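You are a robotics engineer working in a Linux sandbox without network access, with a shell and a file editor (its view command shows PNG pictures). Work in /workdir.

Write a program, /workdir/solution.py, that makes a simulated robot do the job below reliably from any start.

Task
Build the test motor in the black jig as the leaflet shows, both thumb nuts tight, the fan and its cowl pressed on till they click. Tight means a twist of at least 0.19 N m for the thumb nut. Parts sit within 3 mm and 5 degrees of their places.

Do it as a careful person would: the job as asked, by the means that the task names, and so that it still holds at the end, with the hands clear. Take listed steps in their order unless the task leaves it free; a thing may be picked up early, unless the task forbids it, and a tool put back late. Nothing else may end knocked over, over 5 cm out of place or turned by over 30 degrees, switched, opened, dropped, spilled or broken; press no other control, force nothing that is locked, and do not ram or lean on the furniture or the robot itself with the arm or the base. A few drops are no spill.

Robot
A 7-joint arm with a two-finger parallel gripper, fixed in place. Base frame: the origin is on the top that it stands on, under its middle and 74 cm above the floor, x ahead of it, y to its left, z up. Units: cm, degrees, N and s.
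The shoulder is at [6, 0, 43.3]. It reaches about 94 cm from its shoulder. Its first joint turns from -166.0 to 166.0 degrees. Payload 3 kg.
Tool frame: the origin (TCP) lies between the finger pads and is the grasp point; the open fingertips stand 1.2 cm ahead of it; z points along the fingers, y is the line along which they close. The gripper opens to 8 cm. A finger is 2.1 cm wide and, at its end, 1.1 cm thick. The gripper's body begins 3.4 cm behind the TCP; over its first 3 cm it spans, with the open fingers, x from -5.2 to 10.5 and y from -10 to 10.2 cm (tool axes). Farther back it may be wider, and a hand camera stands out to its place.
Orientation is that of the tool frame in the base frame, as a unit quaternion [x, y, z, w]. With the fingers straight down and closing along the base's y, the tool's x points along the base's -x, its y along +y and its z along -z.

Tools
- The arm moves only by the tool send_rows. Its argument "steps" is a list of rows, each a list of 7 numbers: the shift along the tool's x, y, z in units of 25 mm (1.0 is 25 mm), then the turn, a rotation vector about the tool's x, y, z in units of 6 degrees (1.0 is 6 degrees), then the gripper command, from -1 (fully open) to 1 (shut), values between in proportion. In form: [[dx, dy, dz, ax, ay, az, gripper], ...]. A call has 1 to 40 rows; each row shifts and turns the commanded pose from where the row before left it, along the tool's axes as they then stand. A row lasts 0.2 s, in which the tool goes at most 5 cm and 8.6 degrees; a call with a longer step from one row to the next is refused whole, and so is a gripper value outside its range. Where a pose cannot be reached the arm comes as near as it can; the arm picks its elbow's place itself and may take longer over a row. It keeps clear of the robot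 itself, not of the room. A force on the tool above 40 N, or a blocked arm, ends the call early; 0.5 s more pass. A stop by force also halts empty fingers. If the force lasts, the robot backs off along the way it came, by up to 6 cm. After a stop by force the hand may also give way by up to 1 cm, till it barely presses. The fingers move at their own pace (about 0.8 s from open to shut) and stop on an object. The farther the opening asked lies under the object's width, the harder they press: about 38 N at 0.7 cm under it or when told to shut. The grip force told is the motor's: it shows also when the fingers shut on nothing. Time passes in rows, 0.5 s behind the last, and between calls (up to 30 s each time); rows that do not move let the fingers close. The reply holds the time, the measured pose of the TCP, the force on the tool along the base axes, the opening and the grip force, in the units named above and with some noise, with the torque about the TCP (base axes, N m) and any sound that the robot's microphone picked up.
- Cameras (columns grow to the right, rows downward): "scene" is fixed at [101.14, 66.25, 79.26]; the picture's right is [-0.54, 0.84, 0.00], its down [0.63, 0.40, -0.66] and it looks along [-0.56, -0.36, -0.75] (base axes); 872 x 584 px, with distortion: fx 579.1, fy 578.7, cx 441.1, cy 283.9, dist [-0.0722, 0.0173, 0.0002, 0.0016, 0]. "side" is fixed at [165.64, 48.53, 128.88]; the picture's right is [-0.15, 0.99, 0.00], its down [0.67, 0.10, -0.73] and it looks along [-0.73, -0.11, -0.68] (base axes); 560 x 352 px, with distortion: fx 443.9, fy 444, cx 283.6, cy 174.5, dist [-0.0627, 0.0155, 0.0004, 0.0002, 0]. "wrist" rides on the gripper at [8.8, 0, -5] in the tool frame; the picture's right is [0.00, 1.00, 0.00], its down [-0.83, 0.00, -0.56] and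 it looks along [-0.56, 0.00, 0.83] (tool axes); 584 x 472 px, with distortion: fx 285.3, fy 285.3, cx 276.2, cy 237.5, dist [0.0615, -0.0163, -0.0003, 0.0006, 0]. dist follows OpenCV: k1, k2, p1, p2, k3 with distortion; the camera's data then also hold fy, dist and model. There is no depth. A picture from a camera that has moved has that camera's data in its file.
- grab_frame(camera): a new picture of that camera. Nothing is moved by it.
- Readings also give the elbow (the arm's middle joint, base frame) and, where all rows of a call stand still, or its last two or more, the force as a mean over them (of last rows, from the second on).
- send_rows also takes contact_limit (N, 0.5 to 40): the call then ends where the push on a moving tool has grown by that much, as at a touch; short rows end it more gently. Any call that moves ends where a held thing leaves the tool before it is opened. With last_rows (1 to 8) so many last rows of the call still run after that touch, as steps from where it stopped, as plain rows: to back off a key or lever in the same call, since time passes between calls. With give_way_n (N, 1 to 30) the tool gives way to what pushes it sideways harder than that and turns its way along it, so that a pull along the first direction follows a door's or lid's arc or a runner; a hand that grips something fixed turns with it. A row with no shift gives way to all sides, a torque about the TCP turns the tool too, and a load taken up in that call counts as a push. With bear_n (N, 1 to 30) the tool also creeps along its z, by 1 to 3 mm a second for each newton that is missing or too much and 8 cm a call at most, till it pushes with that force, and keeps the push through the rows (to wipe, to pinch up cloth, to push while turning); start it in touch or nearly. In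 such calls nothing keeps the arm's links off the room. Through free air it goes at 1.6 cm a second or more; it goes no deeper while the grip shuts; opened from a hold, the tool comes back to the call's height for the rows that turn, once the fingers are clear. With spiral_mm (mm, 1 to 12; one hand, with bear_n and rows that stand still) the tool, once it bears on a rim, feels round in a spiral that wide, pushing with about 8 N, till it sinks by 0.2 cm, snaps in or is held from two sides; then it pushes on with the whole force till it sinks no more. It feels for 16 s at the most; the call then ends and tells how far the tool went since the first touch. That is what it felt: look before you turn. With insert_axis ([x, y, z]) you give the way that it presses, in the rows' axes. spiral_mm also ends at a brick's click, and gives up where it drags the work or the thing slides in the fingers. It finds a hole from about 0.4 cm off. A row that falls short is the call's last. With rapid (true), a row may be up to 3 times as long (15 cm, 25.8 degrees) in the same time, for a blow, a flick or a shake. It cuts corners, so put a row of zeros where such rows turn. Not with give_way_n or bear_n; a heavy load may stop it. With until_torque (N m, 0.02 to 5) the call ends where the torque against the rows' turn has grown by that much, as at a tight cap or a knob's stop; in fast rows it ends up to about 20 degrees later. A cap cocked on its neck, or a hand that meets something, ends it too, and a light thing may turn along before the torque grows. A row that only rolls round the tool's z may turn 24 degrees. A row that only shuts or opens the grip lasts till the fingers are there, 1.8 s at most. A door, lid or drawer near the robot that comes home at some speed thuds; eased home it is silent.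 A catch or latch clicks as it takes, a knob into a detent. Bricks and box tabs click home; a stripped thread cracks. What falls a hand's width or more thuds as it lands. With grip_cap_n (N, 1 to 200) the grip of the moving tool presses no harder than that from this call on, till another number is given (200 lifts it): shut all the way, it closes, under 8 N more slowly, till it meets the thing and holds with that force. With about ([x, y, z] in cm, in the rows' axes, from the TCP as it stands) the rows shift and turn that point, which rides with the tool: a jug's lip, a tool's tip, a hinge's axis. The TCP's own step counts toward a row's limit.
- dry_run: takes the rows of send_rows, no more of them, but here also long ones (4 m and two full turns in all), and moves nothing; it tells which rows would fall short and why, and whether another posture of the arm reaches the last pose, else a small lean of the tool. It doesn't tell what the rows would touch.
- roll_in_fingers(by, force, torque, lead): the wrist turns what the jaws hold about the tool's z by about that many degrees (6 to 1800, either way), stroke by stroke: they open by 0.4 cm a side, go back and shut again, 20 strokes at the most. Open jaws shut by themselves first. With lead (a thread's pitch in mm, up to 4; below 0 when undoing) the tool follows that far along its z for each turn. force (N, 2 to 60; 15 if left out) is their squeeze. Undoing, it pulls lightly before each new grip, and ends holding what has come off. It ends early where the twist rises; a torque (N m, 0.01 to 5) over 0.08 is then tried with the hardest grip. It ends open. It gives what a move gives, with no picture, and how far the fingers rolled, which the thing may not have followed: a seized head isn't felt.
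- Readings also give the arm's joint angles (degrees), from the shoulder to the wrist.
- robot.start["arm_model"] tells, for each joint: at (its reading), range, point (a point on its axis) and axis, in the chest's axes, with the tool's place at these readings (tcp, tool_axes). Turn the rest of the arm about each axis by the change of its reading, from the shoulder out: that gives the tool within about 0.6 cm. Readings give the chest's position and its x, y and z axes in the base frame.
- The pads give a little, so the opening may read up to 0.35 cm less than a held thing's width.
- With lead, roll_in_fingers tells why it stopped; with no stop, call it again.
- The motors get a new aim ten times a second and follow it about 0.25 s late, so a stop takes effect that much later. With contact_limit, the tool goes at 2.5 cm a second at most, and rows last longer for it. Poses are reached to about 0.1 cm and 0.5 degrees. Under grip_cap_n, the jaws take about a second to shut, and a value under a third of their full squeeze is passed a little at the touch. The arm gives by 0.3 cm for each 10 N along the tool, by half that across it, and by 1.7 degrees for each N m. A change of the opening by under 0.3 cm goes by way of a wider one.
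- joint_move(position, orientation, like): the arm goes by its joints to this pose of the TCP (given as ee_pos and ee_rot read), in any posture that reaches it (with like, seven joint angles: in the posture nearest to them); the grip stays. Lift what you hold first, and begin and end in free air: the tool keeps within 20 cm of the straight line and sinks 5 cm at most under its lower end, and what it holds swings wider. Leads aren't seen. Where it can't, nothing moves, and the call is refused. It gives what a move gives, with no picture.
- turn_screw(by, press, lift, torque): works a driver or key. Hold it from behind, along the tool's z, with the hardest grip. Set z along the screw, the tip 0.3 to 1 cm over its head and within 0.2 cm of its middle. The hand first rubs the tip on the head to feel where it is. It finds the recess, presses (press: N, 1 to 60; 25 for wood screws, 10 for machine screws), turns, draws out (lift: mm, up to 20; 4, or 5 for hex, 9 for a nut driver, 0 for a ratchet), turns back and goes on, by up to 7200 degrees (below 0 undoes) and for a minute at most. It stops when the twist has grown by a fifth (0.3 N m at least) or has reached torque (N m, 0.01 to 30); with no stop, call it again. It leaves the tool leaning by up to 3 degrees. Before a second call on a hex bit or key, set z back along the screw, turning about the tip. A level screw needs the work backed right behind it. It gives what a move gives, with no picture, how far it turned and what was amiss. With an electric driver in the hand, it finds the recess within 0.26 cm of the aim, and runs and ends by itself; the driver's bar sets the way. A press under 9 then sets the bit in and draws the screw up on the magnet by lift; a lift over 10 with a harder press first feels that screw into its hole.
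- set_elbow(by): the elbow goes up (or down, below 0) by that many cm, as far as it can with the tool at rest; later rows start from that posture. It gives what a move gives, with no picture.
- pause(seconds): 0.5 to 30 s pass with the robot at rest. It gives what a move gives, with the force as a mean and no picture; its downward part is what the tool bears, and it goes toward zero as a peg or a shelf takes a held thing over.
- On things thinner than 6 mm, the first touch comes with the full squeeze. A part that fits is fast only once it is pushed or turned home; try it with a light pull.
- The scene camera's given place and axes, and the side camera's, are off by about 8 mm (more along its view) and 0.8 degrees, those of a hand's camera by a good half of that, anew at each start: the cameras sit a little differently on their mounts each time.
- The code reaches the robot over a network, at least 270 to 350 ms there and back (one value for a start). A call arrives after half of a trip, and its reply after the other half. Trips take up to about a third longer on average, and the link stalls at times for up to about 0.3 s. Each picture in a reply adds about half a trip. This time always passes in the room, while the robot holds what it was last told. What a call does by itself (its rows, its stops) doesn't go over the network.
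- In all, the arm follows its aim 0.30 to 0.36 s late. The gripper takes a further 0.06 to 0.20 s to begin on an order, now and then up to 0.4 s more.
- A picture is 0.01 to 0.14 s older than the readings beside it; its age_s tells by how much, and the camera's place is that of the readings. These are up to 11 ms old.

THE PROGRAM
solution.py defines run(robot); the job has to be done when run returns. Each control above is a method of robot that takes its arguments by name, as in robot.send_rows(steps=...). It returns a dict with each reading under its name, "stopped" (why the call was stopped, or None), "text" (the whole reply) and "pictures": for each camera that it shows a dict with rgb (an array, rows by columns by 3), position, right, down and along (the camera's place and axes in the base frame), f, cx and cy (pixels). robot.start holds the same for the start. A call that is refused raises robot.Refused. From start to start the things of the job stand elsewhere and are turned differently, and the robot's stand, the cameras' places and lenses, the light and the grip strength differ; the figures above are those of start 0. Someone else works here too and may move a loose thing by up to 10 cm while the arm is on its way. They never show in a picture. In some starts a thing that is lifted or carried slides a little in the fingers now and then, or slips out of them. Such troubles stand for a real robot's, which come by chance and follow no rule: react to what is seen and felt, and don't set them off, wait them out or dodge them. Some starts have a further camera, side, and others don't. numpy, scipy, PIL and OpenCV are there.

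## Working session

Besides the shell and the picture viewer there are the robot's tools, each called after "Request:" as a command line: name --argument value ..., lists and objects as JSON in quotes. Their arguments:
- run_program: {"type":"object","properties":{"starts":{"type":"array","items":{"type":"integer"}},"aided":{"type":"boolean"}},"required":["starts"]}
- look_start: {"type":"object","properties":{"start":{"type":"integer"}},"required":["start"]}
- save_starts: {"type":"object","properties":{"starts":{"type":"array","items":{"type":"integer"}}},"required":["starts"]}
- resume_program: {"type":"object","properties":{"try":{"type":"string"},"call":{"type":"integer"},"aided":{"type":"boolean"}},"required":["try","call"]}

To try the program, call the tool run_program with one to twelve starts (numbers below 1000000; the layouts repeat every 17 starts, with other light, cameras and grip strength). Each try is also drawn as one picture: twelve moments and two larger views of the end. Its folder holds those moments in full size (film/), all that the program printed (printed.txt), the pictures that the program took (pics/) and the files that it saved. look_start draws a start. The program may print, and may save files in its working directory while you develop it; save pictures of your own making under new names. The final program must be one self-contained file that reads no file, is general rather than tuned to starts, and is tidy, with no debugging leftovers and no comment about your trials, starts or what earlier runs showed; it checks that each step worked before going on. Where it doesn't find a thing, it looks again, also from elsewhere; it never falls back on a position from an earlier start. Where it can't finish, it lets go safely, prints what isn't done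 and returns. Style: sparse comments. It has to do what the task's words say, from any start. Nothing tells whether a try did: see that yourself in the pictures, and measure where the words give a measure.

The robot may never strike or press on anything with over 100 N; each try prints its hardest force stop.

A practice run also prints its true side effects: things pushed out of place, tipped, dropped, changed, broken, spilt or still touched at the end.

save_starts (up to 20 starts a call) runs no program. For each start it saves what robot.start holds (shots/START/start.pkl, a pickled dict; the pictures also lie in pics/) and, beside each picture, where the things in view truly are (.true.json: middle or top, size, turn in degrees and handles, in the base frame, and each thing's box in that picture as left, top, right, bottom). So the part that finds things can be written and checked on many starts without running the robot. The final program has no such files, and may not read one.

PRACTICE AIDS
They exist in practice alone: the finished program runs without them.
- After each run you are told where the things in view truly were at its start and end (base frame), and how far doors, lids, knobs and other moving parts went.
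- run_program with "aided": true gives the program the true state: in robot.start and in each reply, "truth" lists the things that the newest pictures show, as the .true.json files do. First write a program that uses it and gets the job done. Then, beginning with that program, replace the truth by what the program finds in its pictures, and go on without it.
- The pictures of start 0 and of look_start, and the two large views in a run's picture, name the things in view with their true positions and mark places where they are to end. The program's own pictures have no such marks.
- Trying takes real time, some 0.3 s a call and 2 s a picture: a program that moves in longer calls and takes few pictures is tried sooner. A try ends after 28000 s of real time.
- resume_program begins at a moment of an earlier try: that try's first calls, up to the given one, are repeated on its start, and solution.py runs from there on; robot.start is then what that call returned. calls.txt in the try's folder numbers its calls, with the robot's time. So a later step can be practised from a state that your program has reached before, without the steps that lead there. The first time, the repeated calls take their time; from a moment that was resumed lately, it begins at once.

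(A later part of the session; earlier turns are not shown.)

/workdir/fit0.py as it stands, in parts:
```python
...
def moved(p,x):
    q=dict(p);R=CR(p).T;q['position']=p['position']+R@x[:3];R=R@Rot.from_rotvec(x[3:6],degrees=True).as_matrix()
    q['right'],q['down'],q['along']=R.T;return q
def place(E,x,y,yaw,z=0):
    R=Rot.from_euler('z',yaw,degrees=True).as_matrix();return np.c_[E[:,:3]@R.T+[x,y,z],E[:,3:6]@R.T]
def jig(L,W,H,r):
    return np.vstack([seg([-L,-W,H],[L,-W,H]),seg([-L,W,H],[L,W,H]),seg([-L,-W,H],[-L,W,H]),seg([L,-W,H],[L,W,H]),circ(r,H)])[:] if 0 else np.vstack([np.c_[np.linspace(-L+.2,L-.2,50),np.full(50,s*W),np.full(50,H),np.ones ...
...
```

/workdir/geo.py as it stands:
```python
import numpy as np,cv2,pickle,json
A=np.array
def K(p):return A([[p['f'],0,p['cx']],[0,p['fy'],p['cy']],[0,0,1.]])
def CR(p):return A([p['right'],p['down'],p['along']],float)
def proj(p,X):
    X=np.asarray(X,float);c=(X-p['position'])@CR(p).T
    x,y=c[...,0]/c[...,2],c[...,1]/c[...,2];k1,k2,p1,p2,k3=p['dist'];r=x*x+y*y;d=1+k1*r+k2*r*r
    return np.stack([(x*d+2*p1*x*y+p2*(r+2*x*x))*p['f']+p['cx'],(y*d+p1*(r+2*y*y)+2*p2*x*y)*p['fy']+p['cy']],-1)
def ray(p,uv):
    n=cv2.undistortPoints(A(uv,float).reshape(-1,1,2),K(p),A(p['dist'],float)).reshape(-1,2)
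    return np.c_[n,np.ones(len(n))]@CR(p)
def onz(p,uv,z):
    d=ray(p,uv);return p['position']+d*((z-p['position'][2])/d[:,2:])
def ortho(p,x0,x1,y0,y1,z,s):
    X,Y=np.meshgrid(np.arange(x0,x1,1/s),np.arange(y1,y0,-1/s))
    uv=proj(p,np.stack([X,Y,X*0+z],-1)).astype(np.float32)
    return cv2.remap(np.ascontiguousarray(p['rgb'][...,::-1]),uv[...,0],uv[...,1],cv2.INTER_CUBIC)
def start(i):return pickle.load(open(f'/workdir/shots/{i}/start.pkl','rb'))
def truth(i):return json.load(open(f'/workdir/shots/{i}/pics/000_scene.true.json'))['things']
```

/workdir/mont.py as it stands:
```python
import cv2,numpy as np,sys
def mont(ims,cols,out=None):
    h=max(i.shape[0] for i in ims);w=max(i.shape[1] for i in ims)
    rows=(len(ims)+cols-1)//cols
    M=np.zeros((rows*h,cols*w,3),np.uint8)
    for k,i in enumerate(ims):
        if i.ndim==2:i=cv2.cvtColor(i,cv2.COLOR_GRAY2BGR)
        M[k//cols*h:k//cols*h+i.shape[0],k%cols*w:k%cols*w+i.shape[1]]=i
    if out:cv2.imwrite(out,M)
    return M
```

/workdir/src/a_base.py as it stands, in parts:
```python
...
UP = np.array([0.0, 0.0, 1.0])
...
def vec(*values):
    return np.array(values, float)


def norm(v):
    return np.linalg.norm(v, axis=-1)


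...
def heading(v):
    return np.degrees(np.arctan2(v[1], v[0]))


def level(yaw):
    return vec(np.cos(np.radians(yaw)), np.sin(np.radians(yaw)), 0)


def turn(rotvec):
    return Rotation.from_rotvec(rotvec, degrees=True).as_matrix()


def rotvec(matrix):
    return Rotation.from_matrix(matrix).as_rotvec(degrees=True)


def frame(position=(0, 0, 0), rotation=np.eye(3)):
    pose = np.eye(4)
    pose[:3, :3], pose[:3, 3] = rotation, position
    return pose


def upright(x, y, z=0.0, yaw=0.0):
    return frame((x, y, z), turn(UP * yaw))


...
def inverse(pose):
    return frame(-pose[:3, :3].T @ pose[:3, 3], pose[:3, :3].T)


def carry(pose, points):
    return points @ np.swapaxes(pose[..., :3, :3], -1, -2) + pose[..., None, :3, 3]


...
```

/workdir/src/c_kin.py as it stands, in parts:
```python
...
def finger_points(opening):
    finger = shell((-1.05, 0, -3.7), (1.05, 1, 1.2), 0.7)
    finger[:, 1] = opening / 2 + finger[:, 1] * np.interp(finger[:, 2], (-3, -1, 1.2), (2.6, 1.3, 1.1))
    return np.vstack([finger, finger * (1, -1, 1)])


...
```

Request:
run_program --starts '[15]' --aided true

```text
start 15: the program ran to its end; ended at 380 s after 181 calls; force stops 0; side effects: none; picture: runs/008_start15/film.png
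truly, at the start (base frame, cm): front end shield middle [30.2, 46.6, 4.7], turned 86.0 degrees; ball bearing middle [34.7, 11.0, 0.6], turned 113.0 degrees; wound stator middle [21.1, 39.4, 2.5], turned 100.0 degrees; motor rotor middle [23.1, 29.4, 5.7], turned 141.0 degrees; ball bearing middle [24.4, 23.2, 0.6], turned -169.0 degrees; housing ring middle [39.0, 17.1, 3.1], turned 39.0 degrees; rear end shield middle [65.7, 48.6, 0.8], turned -69.0 degrees; thumb nut middle [39.2, 40.5, 1.5], turned 4.0 degrees; thumb nut middle [55.6, 59.5, 1.5], turned -130.0 degrees; cooling fan middle [49.0, 58.1, 1.0], turned -125.0 degrees; fan cowl middle [39.8, 62.6, 1.5], turned 107.0 degrees
truly, at the end (base frame, cm): front end shield middle [30.2, 46.6, 4.7], turned 86.0 degrees; ball bearing middle [34.7, 11.0, 0.6], turned 113.0 degrees; wound stator middle [21.1, 39.4, 2.5], turned 100.0 degrees; motor rotor middle [23.1, 29.4, 5.7], turned 141.0 degrees; ball bearing middle [24.4, 23.2, 0.6], turned -169.0 degrees; housing ring middle [39.0, 17.1, 3.1], turned 39.0 degrees; rear end shield middle [65.7, 48.6, 0.8], turned -69.0 degrees; thumb nut middle [43.0, 44.6, 1.5], turned -12.0 degrees; thumb nut middle [55.6, 59.5, 1.5], turned -130.0 degrees; cooling fan middle [49.0, 58.1, 1.0], turned -125.0 degrees; fan cowl middle [39.8, 62.6, 1.5], turned 107.0 degrees
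posture [-2.16  0.13  2.1  -0.13 -1.07 -0.84  0.65]
posture [ 1.42  0.15 -1.2  -0.21  2.   -0.04 -1.48]
posture [-1.97  0.13  1.4  -0.37 -2.6   0.35  1.82]
posture [-3.47  0.17  3.2   0.06 -1.93 -0.83  1.43]
posture [-1.86  0.17  1.4  -0.24 -1.5  -0.13  0.64]
posture [-3.87  0.18  3.5  -0.03 -2.99 -0.49  2.04]
posture [-2.66  0.08  2.3   0.04  0.07  0.68 -0.71]
posture [ 1.32  0.12 -1.1  -0.22  1.6  -0.   -1.28]
posture [-3.41  0.23  3.2  -0.11 -2.73 -0.11  2.04]
posture [-2.41  0.11  1.9  -0.02 -2.1  -0.18  1.24]
posture [-3.68  0.07  3.5   0.07 -1.9  -1.14  0.9 ]
posture [-2.7   0.17  3.3  -0.15  4.2  -0.12 -4.05]
posture [-2.78  0.17  1.5  -0.08 -4.4  -0.19  3.05]
posture [-2.04  1.55  1.2   0.2   0.5   1.23 -2.23]
posture [-1.93  0.12  1.5  -0.19 -1.52 -0.01  0.76]
posture [-2.04  0.02  1.6   0.08 -1.04 -0.65  0.13]
posture [ 1.53  0.14 -1.7  -0.12  0.6  -0.11 -0.68]
posture [-7.44  0.3   6.2  -0.2  -3.8   0.11  2.47]
posture [-4.89  0.17  4.8   0.01 -0.84 -0.87  0.54]
posture [-4.67  0.19  4.3  -0.06 -2.02 -0.67  1.49]
posture [-5.3   0.24  4.8  -0.25 -2.6   0.65  1.68]
posture [ 2.83  0.34 -2.7  -0.31  1.78 -0.05 -1.7 ]
posture [-1.27  0.21  0.2  -0.35 -4.5   0.15  3.42]
posture [ 1.77  0.21 -0.6  -0.35  5.3   0.44 -4.24]
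posture [-3.2   0.22  2.9  -0.11 -2.19 -0.48  1.44]
posture [-2.47  0.2   2.1  -0.38 -1.53  0.38  1.  ]
posture [-1.62  0.38  2.3  -0.49 -3.29 -0.49  1.49]
posture [-1.01  0.25  0.9  -0.49 -2.8   0.35  1.74]
posture [-2.66  0.06  2.4  -0.03 -2.65 -0.9   1.54]
posture [-2.67  0.17  2.6  -0.44 -2.27  0.83  1.19]
posture [-2.08  0.2   2.6  -0.32 -3.2   0.13  1.51]
posture [ 1.05  0.16 -1.3  -0.27  2.2   0.1  -1.3 ]
posture [-0.93  0.19  1.3  -0.2  -1.52 -0.09  0.41]
posture [-1.8   0.16  2.   -0.19 -2.7   0.04  1.43]
posture [-2.37  0.31  2.7  -0.14 -3.24 -0.88  1.68]
posture [ 1.18  0.07 -1.6   0.04  1.96 -0.7  -0.8 ]
posture [-4.71  0.14  4.7  -0.2   0.14  0.06 -0.21]
posture [-9.49  0.16  9.2  -0.14 -1.11 -0.12  0.82]
posture [-6.43  0.18  6.   -0.05 -0.94 -0.02  0.24]
posture [ 4.83 -0.13 -4.8   0.08 -0.65 -0.15  1.  ]
posture [-1.34  0.05  1.7  -0.03  0.1  -0.22  0.39]
```

```bash
cd /workdir; cat > src/b_see.py <<'E'


# ---------------------------------------------------------------- pictures

class View:
    """A picture with the pose of its camera (x right, y down, z ahead)."""

    def __init__(self, picture):
        self.rgb = np.ascontiguousarray(picture["rgb"])
        self.smooth = cv2.GaussianBlur(self.rgb.astype(np.float32), (0, 0), 0.6)
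        axes = np.array([picture["right"], picture["down"], picture["along"]], float).T
        self.pose = frame(picture["position"], turn(rotvec(axes)))
        self.focal = vec(picture["f"], picture.get("fy", picture["f"]))
        self.centre = vec(picture["cx"], picture["cy"])
        self.dist = vec(*picture.get("dist", [0] * 5))
        self.size = vec(*self.rgb.shape[1::-1])
        self.free = np.full(self.rgb.shape[:2], 255, np.uint8)
        self.hand = None

    @property
    def eye(self):
        return self.pose[:3, 3]

    def project(self, points, pose=None):
        pose = self.pose if pose is None else pose
        local = (points - pose[:3, 3]) @ pose[:3, :3]
        x, y = np.moveaxis(np.clip(local[..., :2] / np.maximum(local[..., 2:], 1e-3), -1.7, 1.7), -1, 0)
        k1, k2, p1, p2, k3 = self.dist
        r = x * x + y * y
        bend = 1 + r * (k1 + r * (k2 + r * k3))
        return np.stack([x * bend + 2 * p1 * x * y + p2 * (r + 2 * x * x),
                         y * bend + 2 * p2 * x * y + p1 * (r + 2 * y * y)], -1) * self.focal + self.centre

    def rays(self, pixels):
        lens = vec((self.focal[0], 0, self.centre[0]), (0, self.focal[1], self.centre[1]), (0, 0, 1))
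        flat = cv2.undistortPoints(np.array(pixels, float).reshape(-1, 1, 2), lens, self.dist)[:, 0]
        return np.c_[flat, np.ones(len(flat))] @ self.pose[:3, :3].T

    def on_level(self, pixels, height):
        rays = self.rays(pixels)
        return self.eye + rays * (height - self.eye[2]) / rays[:, 2:]

    def shows(self, pixels):
        column, row = np.moveaxis(np.clip(pixels, 0, self.size - 1).astype(int), -1, 0)
        return ((pixels > 3) & (pixels < self.size - 4)).all(-1) & (self.free[row, column] > 0)

    def sample(self, pixels, image=None):
        image = self.smooth if image is None else image
        grid = pixels.reshape(pixels.shape[0], -1, 2).astype(np.float32)
        values = cv2.remap(image, grid, None, cv2.INTER_LINEAR, borderMode=cv2.BORDER_REPLICATE)
        return values.reshape(*pixels.shape[:-1], -1)

    def edges_near(self, points, tangents, reach):
        """The strongest edge across each point within reach pixels: place, normal and contrast."""
        pixels = self.project(points)
        along = self.project(points + 0.01 * tangents) - pixels
        along /= norm(along)[:, None] + 1e-9
        across = along[:, ::-1] * (-1, 1)
        steps = np.arange(-reach - 0.75, reach + 0.8, 0.25)
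        line = pixels[:, None] + steps[:, None] * across[:, None]
        colours = sum(self.sample(line + k * along[:, None]) for k in (-1, 0, 1)) / 3
        slope = norm(colours[:, 4:] - colours[:, :-4])
        left, middle, right = slope[:, :-2], slope[:, 1:-1], slope[:, 2:]
        steps = steps[3:-3]
        merit = middle * ((middle >= left) & (middle > right)) * np.exp(-0.85 * (steps / reach) ** 2)
        pick = np.arange(len(points)), merit.argmax(1)
        bend = np.minimum(left[pick] - 2 * middle[pick] + right[pick], -1e-6)
        offset = steps[pick[1]] + 0.25 * np.clip(0.5 * (left[pick] - right[pick]) / bend, -1, 1)
        contrast = middle[pick] * (merit[pick] > 0) * self.shows(pixels)
        return pixels + offset[:, None] * across, across, contrast


# ---------------------------------------------------------------- shapes

class Shape:
    """Tubes (inner and outer radius, foot, top, x), boxes (two corners) and drawn circles (radius, z, x)."""

    def __init__(self, tubes=(), boxes=(), circles=()):
        self.tubes = np.array([(*tube, 0)[:5] for tube in tubes], float).reshape(-1, 5)
        self.boxes = np.array(boxes, float).reshape(-1, 2, 3)
        circles = [(*circle, 0)[:3] for circle in circles]
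        for inner, outer, foot, top, x in self.tubes:
            circles += [(r, z, x) for r in (inner, outer) for z in (foot, top) if r > 0]
        lines = []
        for radius, z, x in circles:
            angle = np.linspace(0, 2 * np.pi, int(14 + 14 * radius), endpoint=False)
            cos, sin = np.cos(angle), np.sin(angle)
            lines.append(np.c_[x + radius * cos, radius * sin, 0 * cos + z, -sin, cos, 0 * cos])
        for corners in self.boxes:
            for axis in range(3):
                for side in range(4):
                    start = corners[np.insert([side % 2, side // 2], axis, 0), range(3)]
                    lines.append(self.line(start, np.eye(3)[axis], corners[1, axis] - corners[0, axis]))
        self.lines = np.vstack(lines)
        self.radius = norm(self.lines[:, :2]).max()
        self.height = self.lines[:, 2].max()

    @staticmethod
    def line(start, direction, length):
        count = int(length / 0.3)
        steps = (np.arange(count) + 0.5) * length / max(count, 1)
        return np.c_[start + steps[:, None] * direction, np.tile(direction, (count, 1))]

    def blocks(self, eye, points, skin=0.03):
        """Which points it hides from the eye, both in its own frame."""
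        ray = points - eye
        ray[abs(ray) < 1e-9] = 1e-9
        hidden = np.zeros(len(points), bool)
        for inner, outer, foot, top, x in self.tubes:
            ends = (vec(foot - skin / 3, top - skin)[:, None] - eye[2]) / ray[:, 2]
            first, last = np.clip(ends.min(0), 0, 1), np.clip(ends.max(0), 0, 1)
            start, flat = eye[:2] - (x, 0), ray[:, :2]
            nearest = np.clip(-flat @ start / (flat ** 2).sum(1), first, last)
            radii = norm(start + np.array([nearest, first, last])[..., None] * flat)
            hidden |= (last > first) & (radii[0] < outer - skin) & (radii[1:].max(0) > inner + skin * (inner > 0))
        for low, high in self.boxes:
            ends = (np.array([low + skin, high - skin])[:, None] - eye) / ray
            hidden |= np.maximum(ends.min(0).max(1), 0) < np.minimum(ends.max(0).min(1), 1)
        return hidden

    def outline(self, eye):
        """Points and tangents of the edges that the eye sees, in its own frame."""
        lines = [self.lines]
        for _, outer, foot, top, x in self.tubes:
            towards = eye - (x, 0, 0)
            if norm(towards[:2]) > outer + 0.5:
                spread = np.degrees(np.arccos(outer / norm(towards[:2])))
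                lines += [self.line(level(heading(towards) + side * spread) * outer + (x, 0, foot), UP, top - foot)
                          for side in (-1, 1)]
        lines = np.vstack(lines)
        return lines[~self.blocks(eye, lines[:, :3])]
E
cat > dev.py <<'E'
import pickle,glob,json,time,os
for _f in ('a_base','b_see','c_kin','d_room'):exec(open(f'/workdir/src/{_f}.py').read())
from mont import mont
np.set_printoptions(precision=3,suppress=True,linewidth=170)
NOM=frame((8.6,0,-5.07),np.array([[0,1,0],[-.8266,0,-.5628],[-.5628,0,.8266]]).T)
def nudge(T,x):return T@frame(x[:3],turn(x[3:6]))
def loadv(f,mount=NOM):
    d=pickle.load(open(f,'rb'));v=View(d['pic']);v.hand=d['pose'];v.given=v.pose;v.pose=v.hand@mount;v.truth=d.get('truth');v.name=os.path.basename(f)[:-4]
    for s in(1,-1):
        F=finger_points(d['w']);F=F[F[:,1]*s>0];F=np.vstack([F,F-(0,0,2)])
        cv2.fillConvexPoly(v.free,cv2.convexHull(v.project(carry(v.hand,F)).astype(np.int32)),0)
    v.free=cv2.erode(v.free,np.ones((13,13)))
    return v
def over(v,P,size=420,c=None,r=None):
    u=v.project(P)
    if c is None: c=(u.max(0)+u.min(0))/2;r=(u.max(0)-u.min(0)).max()/2*1.15
    s=size/2/r
    im=cv2.warpAffine(np.ascontiguousarray(v.rgb[...,::-1]),np.array([[-s,0,size/2+s*c[0]],[0,-s,size/2+s*c[1]]]),(size,size),flags=cv2.INTER_CUBIC)
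    im=(255*(im/255)**.7).astype(np.uint8)
    for w in (c-u)*s+size/2: cv2.circle(im,(int(w[0]*16),int(w[1]*16)),14,(255,0,255),-1,cv2.LINE_AA,4)
    return im
E
cat > t6.py <<'E'
from dev import *
import fit0
fs=sorted(glob.glob('runs/008_start15/*.pkl'),key=os.path.getmtime)
last=None
for f in sorted(fs):
    t=[x['centre'] for x in pickle.load(open(f,'rb'))['truth'] if 'nut' in x['name'] and x['centre'][0]<50]
    if t and t!=last:print(f,t);last=t
V=[loadv(f) for f in fs if '/jig' in f];print(len(V))
def J(*a):
    E=fit0.jig(*a);return E[(abs(abs(E[:,0])-a[0])>1e-6)|(fit0.jig(7.7,3.55,3,.8)[:,1]**2>2.3**2)]
n=len(V)
x=np.r_[.3,.3,.6,0,-1,1,39.65,31.05,43.5,7.5,3.5,3,.8,np.zeros(6*n)]
def cam(x,i):return nudge(nudge(V[i].hand,x[13+6*i:19+6*i])@NOM,x[:6])
for reach in(8,5,3,2,1.5):
    E=fit0.place(J(*x[9:13]),*x[6:9]);M=[]
    for i,v in enumerate(V):v.pose=cam(x,i);M.append(v.edges_near(E[:,:3],E[:,3:],reach))
    def res(x):
        E=fit0.place(J(*x[9:13]),*x[6:9])
        return np.concatenate([((v.project(E[:,:3],cam(x,i))-u)*nn).sum(1)*np.minimum(c/15,1)*(c>4) for i,(v,(u,nn,c)) in enumerate(zip(V,M))]+[(x[13:].reshape(-1,6)/[.03,.03,.03,.15,.15,.15]).ravel()*.5])
    s=least_squares(res,x,loss='soft_l1',f_scale=.3,x_scale='jac',max_nfev=8);x=s.x;print(x[:13],np.median(abs(s.fun))*1.48)
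print(x[13:].reshape(-1,6),x[13:].reshape(-1,6).std(0))
pickle.dump(nudge(NOM,x[:6]),open('mount15.pkl','wb'));print(nudge(NOM,x[:6]))
print(np.mean([np.r_[(inverse(v.hand)@v.given)[:3,3],rotvec((inverse(v.hand@NOM)@v.given)[:3,:3])] for v in V],0))
E
python3 t6.py
```

```text
runs/008_start15/jig_0.pkl [[39.2, 40.5, 1.5]]
runs/008_start15/part10_1.pkl [[43.0, 44.6, 1.5]]
runs/008_start15/part2_1.pkl [[39.2, 40.5, 1.5]]
runs/008_start15/part7_0.pkl [[43.0, 44.6, 1.5]]
18
[ 0.29  0.3   0.64 -0.01 -1.02  1.02 39.64 31.06 43.53  7.51  3.51  3.    0.8 ] 0.4064683294451919
[ 0.29  0.3   0.65 -0.01 -1.01  1.02 39.63 31.07 43.59  7.52  3.51  3.01  0.81] 0.23560210362539816
[ 0.2   0.29  0.65 -0.18 -0.71  0.45 39.59 31.11 44.22  7.51  3.51  3.06  0.81] 0.18109062674037768
[ 0.03  0.27  0.59 -0.25 -0.15 -0.23 39.6  31.11 45.04  7.54  3.52  3.06  0.82] 0.1737835667860307
[ 0.03  0.26  0.61 -0.25 -0.14 -0.24 39.6  31.11 45.04  7.53  3.52  3.05  0.82] 0.17336213676154247
[[ 0.01  0.01  0.    0.05  0.04 -0.07]
 [ 0.02 -0.01 -0.03 -0.12 -0.1   0.08]
 [-0.02 -0.   -0.    0.15 -0.18 -0.03]
 [-0.   -0.   -0.01  0.31  0.12 -0.04]
 [ 0.    0.03 -0.04  0.01 -0.06 -0.23]
 [ 0.02  0.01 -0.01 -0.04 -0.09 -0.06]
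 [-0.05  0.    0.03 -0.04  0.01 -0.  ]
 [ 0.04 -0.   -0.01  0.01 -0.05 -0.01]
 [ 0.02 -0.01  0.07  0.1  -0.01 -0.03]
 [-0.01 -0.01  0.01 -0.12  0.12  0.23]
 [-0.   -0.05 -0.03 -0.17 -0.09 -0.  ]
 [ 0.    0.02 -0.    0.02  0.15  0.11]
 [-0.01 -0.01  0.05 -0.01 -0.01 -0.02]
 [ 0.01 -0.02  0.    0.2  -0.06 -0.17]
 [-0.02 -0.   -0.   -0.06  0.13  0.03]
 [ 0.01  0.02  0.03 -0.06  0.12  0.2 ]
 [-0.    0.03 -0.01  0.21  0.01 -0.  ]
 [-0.04 -0.    0.01 -0.15  0.02  0.21]] [0.02 0.02 0.03 0.13 0.09 0.12]
[[ 0.   -0.82 -0.57  8.04]
 [ 1.    0.   -0.    0.03]
 [ 0.   -0.57  0.82 -4.71]
 [ 0.    0.    0.    1.  ]]
[ 8.59 -0.03 -5.11  0.06 -0.    0.06]
```

```bash
cd /workdir; cat > t7.py <<'E'
from dev import *
import sys
mount=pickle.load(open('mount15.pkl','rb'))
T=json.load(open('shots/15/pics/000_scene.true.json'))['things'];T[7]['centre']=[43,44.6,0]
def rz(k,R,H,s=60):
    V=[loadv(f,mount) for f in sorted(glob.glob(f'runs/008_start15/part{k}_*.pkl'))]
    c=vec(*T[k]['centre'][:2],0)
    r,z=np.meshgrid(np.arange(0.1,R,1/s),np.arange(H,-.3,-1/s));acc=0
    ims=[]
    for v in V:
        g=v.smooth;gx=cv2.Sobel(g,-1,1,0)/8;gy=cv2.Sobel(g,-1,0,1)/8
        az=heading(v.eye-c);tot=0
        for a in np.r_[-170:180:20]:
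            P=c+r[...,None]*level(az+a)+z[...,None]*UP
            u=v.project(P);t=v.project(P+.01*level(az+a+90))-u;t/=norm(t)[...,None]
            tot=tot+np.minimum(norm(v.sample(u,gx)*t[...,1:]-v.sample(u,gy)*t[...,:1]),20)
        acc=acc+tot
    im=cv2.applyColorMap((255*(acc/acc.max())**1.5).astype(np.uint8),cv2.COLORMAP_INFERNO);o=im.copy()
    for x in np.arange(.5,R,.5):cv2.line(o,(int((x-.1)*s),0),(int((x-.1)*s),2000),(255,255,255) if x%1==0 else (128,128,128))
    for x in np.arange(0,H,.5):cv2.line(o,(0,int((H-x)*s)),(2000,int((H-x)*s)),(255,255,255) if x%1==0 else (128,128,128))
    im=cv2.addWeighted(im,.7,o,.3,0)
    for x in range(int(H)+1):cv2.putText(im,str(x),(0,int((H-x)*s)),0,.4,(0,255,0))
    cv2.putText(im,T[k]['name'][-10:],(30,12),0,.5,(0,255,0));print(k,len(V))
    return im
M=np.zeros((800,1700,3),np.uint8)
for k,R,H,s,x,y in((3,2,12,60,0,0),(2,2.7,5.5,70,130,0),(5,3.2,6.6,60,130,410-20),(0,3.2,2,120,340,0),(6,3.2,2,120,340,290),(4,1.6,1.5,120,340,580),(7,1.5,3.4,120,730,0),(9,2.4,2.4,120,730,460),(10,3.2,3.4,120,930,0)):
    im=rz(k,R,H,s)[:800-y];M[y:y+im.shape[0],x:x+im.shape[1]]=im
cv2.imwrite('v/a.png',M[:,:1320])
E
python3 t7.py
```

```text
3 8
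2 6
5 8
0 9
6 6
4 1
7 8
9 7
10 6
```

View /workdir/v/a.png

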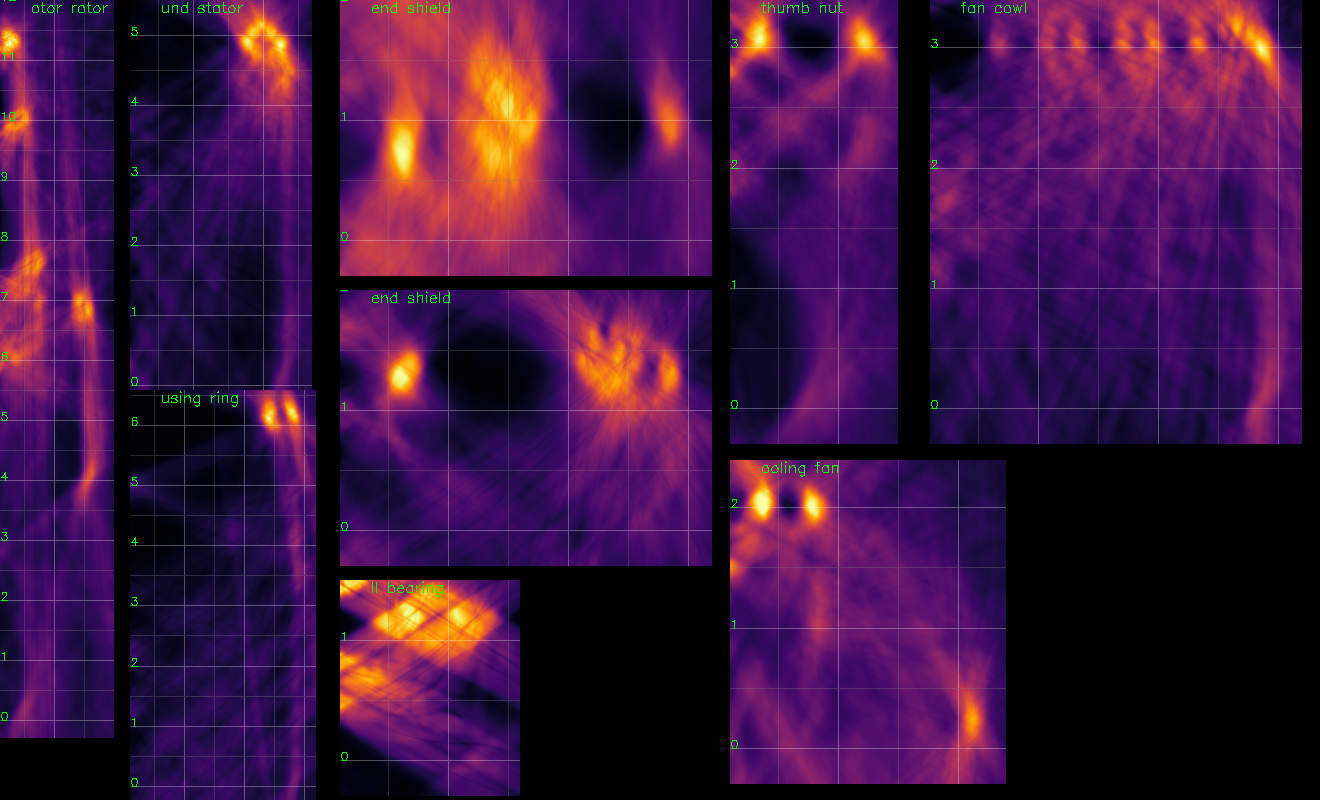

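```bash
cd /workdir; cat > src/b_shapes.py <<'E'


def both_ends(*items):
    return [(*item[:-1], side * item[-1]) for item in items for side in (-1, 1)]


def mirrored(*boxes):
    return [np.sort(np.array(box) * (sx, sy, 1), 0) for box in boxes for sx in (-1, 1)
            for sy in ((-1, 1) if box[0][1] > 0 else (1,))]


STUD = 4.5
SHAPES = {
    "jig": Shape(boxes=[((-7.5, -3.5, 0), (7.5, 3.5, 3))], circles=[(0.8, 3)]),
    "front shield": Shape(
        tubes=[(0.62, 1.35, 0, 0.75), (1.35, 2.85, 0, 1.0), (1.35, 1.65, 1.0, 1.3)]
        + both_ends((0, 0.55, 0.9, 7.2, STUD), (0, 0.3, 7.2, 9.4, STUD)),
        boxes=mirrored(((2.5, -1.2, 0), (5.7, 1.2, 0.9)))),
    "bearing": Shape(tubes=[(0.55, 1.3, 0, 1.2)], circles=[(0.7, 1.2), (1.1, 1.2)]),
    "stator": Shape(tubes=[(1.7, 2.3, 0.5, 4.5), (1.8, 2.25, 4.5, 5.0), (1.8, 2.25, 0, 0.5)]),
    "rotor": Shape(tubes=[(0, 0.5, 0, 10), (0, 1.55, 4.0, 6.9), (0, 0.78, 6.9, 7.7), (0, 0.35, 10, 11.3)]),
    "housing": Shape(tubes=[(2.4, 2.8, 0, 6.2)]),
    "rear shield": Shape(
        tubes=[(0.62, 2.85, 0.3, 1.3), (2.2, 2.5, 1.3, 1.6)],
        boxes=mirrored(((2.5, -1.2, 0.3), (5.7, 1.2, 1.2))), circles=both_ends((0.38, 1.2, STUD))),
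    "nut": Shape(tubes=[(0.35, 1.25, 2, 3), (0.35, 0.8, 0, 2)]),
    "fan": Shape(tubes=[(0.37, 0.8, 0.2, 2), (0.37, 2.1, 0, 0.2)]),
    "cowl": Shape(tubes=[(0, 2.85, 0, 3)], circles=[(r, 3) for r in (0.58, 1.1, 1.3, 1.7, 1.95, 2.35, 2.65)]),
}
E
cat > t8.py <<'E'
from dev import *
exec(open('src/b_shapes.py').read())
mount=pickle.load(open('mount15.pkl','rb'))
T=json.load(open('shots/15/pics/000_scene.true.json'))['things'];T[7]['centre']=[43,44.6,0]
N={0:'front shield',4:'bearing',2:'stator',3:'rotor',5:'housing',6:'rear shield',7:'nut',9:'fan',10:'cowl'}
ims=[]
for k,name in N.items():
    S=SHAPES[name];V=[loadv(f,mount) for f in sorted(glob.glob(f'runs/008_start15/part{k}_*.pkl'))]
    rows=[];xs=[];pics=[]
    for v in V:
        x=vec(*T[k]['centre'][:2],0,T[k]['yaw'])
        for reach in(3,2,1.5):
            P=upright(*x);L=S.outline(carry(inverse(P),v.eye[None])[0]);u,n,c=v.edges_near(carry(P,L[:,:3]),L[:,3:]@P[:3,:3].T,reach)
            w=np.minimum(c/15,1)*(c>4)
            f=lambda y:((v.project(carry(upright(y[0],y[1],0,y[2]),L[:,:3]))-u)*n).sum(1)*w
            y=least_squares(lambda y:np.r_[f(y),(y[2]-x[3])*(.01 if 'shield' in name else 100)],x[[0,1,3]],loss='cauchy',f_scale=.5).x;x[[0,1,3]]=y
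        xs.append(x-vec(*T[k]['centre'][:2],0,T[k]['yaw']));P=upright(*x)
        u,n,c=v.edges_near(carry(P,L[:,:3]),L[:,3:]@P[:3,:3].T,2.5)
        pics.append(over(v,carry(P,L[:,:3]),340))
        g=lambda d:((v.project(carry(P,L[:,:3]+d))-u)*n).sum(1)
        cx=np.where(np.hypot(abs(L[:,0])-STUD,L[:,1])<.7,np.sign(L[:,0])*STUD,0);rad=np.c_[L[:,0]-cx,L[:,1],0*cx];r=norm(rad);rad/=r[:,None]
        isc=abs((rad*L[:,3:]).sum(1))<1e-6
        r0=g(0)
        for i in np.where(isc&(c>5))[0]:rows.append((abs(cx[i]),round(r[i],2),round(L[i,2],2) if L[i,5]==0 else -1,r0[i],(g(rad*.01)[i]-r0[i])*100,(g(UP*.01)[i]-r0[i])*100,c[i],(g(np.c_[np.sign(cx),0*cx,0*cx]*.01)[i]-r0[i])*100))
    print(name,np.mean(xs,0),np.std(xs,0));rows=np.array(rows)
    for key in sorted(set(map(tuple,rows[:,:3]))):
        R=rows[(rows[:,:3]==key).all(1)]
        if len(R)<12:continue
        s=least_squares(lambda d:np.r_[R[:,3]+R[:,[4,5,7]]@d,d*2],[0,0,0],loss='cauchy',f_scale=.5)
        print('    ',np.array(key),'->',np.round(np.array(key)+s.x[[2,0,1]],2),len(R),'c',int(np.median(R[:,6])),'e',round(np.median(abs(s.fun)),2))
    if k in(0,6,3,2):ims+=(pics+pics)[0:10:2][:5]
mont(ims,5,'v/a.png')
E
python3 t8.py
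```

```text
front shield [ 0.037 -0.026  0.     0.206] [0.035 0.041 0.    0.765]
     [0.   0.62 0.  ] -> [ 0.    0.64 -0.01] 87 c 59 e 0.68
     [0.   0.62 0.75] -> [0.   0.62 0.77] 198 c 103 e 0.31
     [0.   1.35 0.75] -> [0.   1.38 0.76] 166 c 70 e 0.25
     [0.   1.35 1.  ] -> [0.   1.39 0.76] 356 c 73 e 0.29
     [0.   1.35 1.3 ] -> [0.   1.37 1.3 ] 283 c 71 e 0.37
     [ 0.    1.65 -1.  ] -> [ 0.    1.61 -1.  ] 16 c 52 e 0.45
     [0.   1.65 1.  ] -> [0.   1.65 0.99] 194 c 73 e 0.29
     [0.   1.65 1.3 ] -> [0.   1.63 1.29] 327 c 65 e 0.49
     [ 0.    2.85 -1.  ] -> [ 0.    2.83 -1.  ] 29 c 77 e 0.44
     [0.   2.85 0.  ] -> [0.   2.84 0.02] 97 c 17 e 0.37
     [0.   2.85 1.  ] -> [0.   2.85 0.99] 431 c 70 e 0.29
     [ 0.    5.82 -1.  ] -> [ 0.    5.78 -1.  ] 74 c 33 e 0.74
     [ 4.5  0.3 -1. ] -> [ 4.51  0.29 -1.  ] 236 c 44 e 0.58
     [4.5 0.3 7.2] -> [4.53 0.33 7.2 ] 190 c 48 e 0.83
     [4.5 0.3 9.4] -> [4.55 0.28 9.38] 302 c 35 e 0.85
     [ 4.5   0.55 -1.  ] -> [ 4.54  0.55 -1.  ] 684 c 42 e 0.28
     [4.5  0.55 0.9 ] -> [4.62 0.54 0.97] 213 c 55 e 0.55
     [4.5  0.55 7.2 ] -> [4.57 0.52 7.23] 288 c 48 e 0.56
bearing [-0.006 -0.069  0.    -0.   ] [0. 0. 0. 0.]
     [0.   0.55 1.2 ] -> [0.   0.51 1.19] 21 c 59 e 0.26
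     [0.  0.7 1.2] -> [0.   0.72 1.22] 23 c 50 e 0.24
     [0.  1.1 1.2] -> [0.   1.08 1.23] 29 c 49 e 0.45
     [0.  1.3 0. ] -> [0.   1.27 0.1 ] 13 c 9 e 0.15
     [0.  1.3 1.2] -> [0.   1.29 1.19] 29 c 47 e 0.45
stator [-0.053 -0.069  0.    -0.   ] [0.048 0.077 0.    0.   ]
     [0.  1.7 0.5] -> [0.   1.73 0.29] 30 c 9 e 0.24
     [0.  1.7 4.5] -> [0.   1.72 4.41] 119 c 12 e 0.68
     [0.  1.8 0. ] -> [0.   1.74 0.24] 28 c 13 e 0.42
     [0.  1.8 4.5] -> [0.   1.81 4.36] 90 c 14 e 0.77
     [0.  1.8 5. ] -> [0.   1.77 4.99] 232 c 40 e 0.66
     [ 0.    2.25 -1.  ] -> [ 0.    2.26 -1.  ] 14 c 36 e 0.25
     [0.   2.25 0.  ] -> [0.   2.2  0.09] 99 c 16 e 0.54
     [0.   2.25 4.5 ] -> [0.   2.27 4.5 ] 123 c 19 e 0.61
     [0.   2.25 5.  ] -> [0.   2.24 4.98] 264 c 35 e 0.61
     [ 0.   2.3 -1. ] -> [ 0.    2.28 -1.  ] 147 c 35 e 0.22
     [0.  2.3 0.5] -> [0.   2.26 0.38] 117 c 18 e 0.39
     [0.  2.3 4.5] -> [0.   2.29 4.49] 138 c 20 e 0.57
rotor [-0.006  0.025  0.    -0.   ] [0.024 0.047 0.    0.   ]
     [ 0.    0.35 -1.  ] -> [ 0.    0.34 -1.  ] 55 c 41 e 0.33
     [ 0.    0.35 10.  ] -> [ 0.    0.35 10.06] 91 c 69 e 0.53
     [ 0.    0.35 11.3 ] -> [ 0.    0.33 11.32] 143 c 62 e 0.55
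     [ 0.   0.5 -1. ] -> [ 0.   0.5 -1. ] 170 c 38 e 0.23
     [0.  0.5 0. ] -> [0.   0.49 0.17] 78 c 16 e 0.24
     [ 0.   0.5 10. ] -> [ 0.    0.49 10.03] 132 c 58 e 0.37
     [ 0.    0.78 -1.  ] -> [ 0.    0.74 -1.  ] 27 c 46 e 0.51
     [0.   0.78 6.9 ] -> [0.   0.75 6.95] 93 c 24 e 0.24
     [0.   0.78 7.7 ] -> [0.   0.74 7.64] 156 c 57 e 0.4
     [ 0.    1.55 -1.  ] -> [ 0.    1.55 -1.  ] 125 c 47 e 0.19
     [0.   1.55 4.  ] -> [0.   1.55 4.02] 126 c 43 e 0.17
     [0.   1.55 6.9 ] -> [0.   1.56 6.83] 242 c 44 e 0.26
housing [ 0.019 -0.061  0.     0.   ] [0.038 0.04  0.    0.   ]
     [0.  2.4 0. ] -> [0.   2.36 0.17] 81 c 9 e 0.22
     [0.  2.4 6.2] -> [0.   2.39 6.17] 376 c 51 e 0.67
     [ 0.   2.8 -1. ] -> [ 0.    2.81 -1.  ] 280 c 38 e 0.18
     [0.  2.8 0. ] -> [0.   2.8  0.03] 166 c 32 e 0.21
     [0.  2.8 6.2] -> [0.   2.81 6.21] 422 c 45 e 0.41
rear shield [ 0.032  0.019  0.    -0.615] [0.045 0.011 0.    0.194]
     [0.   0.62 0.3 ] -> [0.   0.74 0.22] 13 c 21 e 0.57
     [0.   0.62 1.3 ] -> [0.   0.61 1.24] 132 c 74 e 0.41
     [0.  2.2 1.3] -> [0.   2.19 1.32] 161 c 67 e 0.33
     [0.  2.2 1.6] -> [0.   2.19 1.6 ] 256 c 61 e 0.3
     [ 0.   2.5 -1. ] -> [ 0.    2.51 -1.  ] 12 c 25 e 0.19
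     [0.  2.5 1.3] -> [0.   2.51 1.31] 137 c 63 e 0.25
     [0.  2.5 1.6] -> [0.   2.52 1.54] 284 c 44 e 0.62
     [ 0.    2.85 -1.  ] -> [ 0.    2.84 -1.  ] 29 c 43 e 0.66
     [0.   2.85 0.3 ] -> [0.   2.85 0.31] 85 c 15 e 0.42
     [0.   2.85 1.3 ] -> [0.   2.86 1.28] 271 c 45 e 0.5
     [ 0.    5.82 -1.  ] -> [ 0.    5.83 -1.  ] 46 c 41 e 0.42
     [4.5  0.38 1.2 ] -> [4.62 0.37 1.24] 160 c 86 e 0.28
nut [0.072 0.087 0.    0.   ] [0.027 0.047 0.    0.   ]
     [0.   0.35 3.  ] -> [0.   0.37 3.02] 143 c 78 e 0.39
     [ 0.   0.8 -1. ] -> [ 0.   0.8 -1. ] 44 c 35 e 0.12
     [0.  0.8 0. ] -> [0.   0.8  0.04] 101 c 25 e 0.21
     [ 0.    1.25 -1.  ] -> [ 0.    1.25 -1.  ] 47 c 45 e 0.14
     [0.   1.25 2.  ] -> [0.   1.23 2.1 ] 121 c 24 e 0.31
     [0.   1.25 3.  ] -> [0.   1.24 2.96] 247 c 41 e 0.63
fan [-0.027  0.01   0.     0.   ] [0.031 0.036 0.    0.   ]
     [0.   0.37 2.  ] -> [0.   0.37 2.03] 133 c 125 e 0.12
     [ 0.   0.8 -1. ] -> [ 0.   0.8 -1. ] 83 c 45 e 0.32
     [0.  0.8 0.2] -> [0.   0.79 0.19] 78 c 19 e 0.35
     [0.  0.8 2. ] -> [0.   0.8  1.98] 175 c 71 e 0.23
     [0.  2.1 0. ] -> [0.   2.11 0.16] 155 c 70 e 0.3
     [0.  2.1 0.2] -> [0.   2.12 0.19] 267 c 63 e 0.25
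cowl [ 0.004 -0.034  0.     0.   ] [0.052 0.032 0.    0.   ]
     [0.   0.58 3.  ] -> [0.   0.66 3.01] 115 c 15 e 0.33
     [0.  1.1 3. ] -> [0.   1.08 3.01] 155 c 18 e 0.24
     [0.  1.3 3. ] -> [0.   1.33 3.01] 169 c 21 e 0.18
     [0.  1.7 3. ] -> [0.   1.72 3.01] 203 c 19 e 0.25
     [0.   1.95 3.  ] -> [0.   1.96 3.01] 231 c 23 e 0.2
     [0.   2.35 3.  ] -> [0.   2.34 3.  ] 266 c 21 e 0.25
     [0.   2.65 3.  ] -> [0.   2.66 3.03] 267 c 20 e 0.3
     [ 0.    2.85 -1.  ] -> [ 0.    2.87 -1.  ] 112 c 36 e 0.25
     [0.   2.85 0.  ] -> [0.   2.87 0.03] 123 c 26 e 0.26
     [0.   2.85 3.  ] -> [0.   2.86 3.  ] 303 c 44 e 0.34
```

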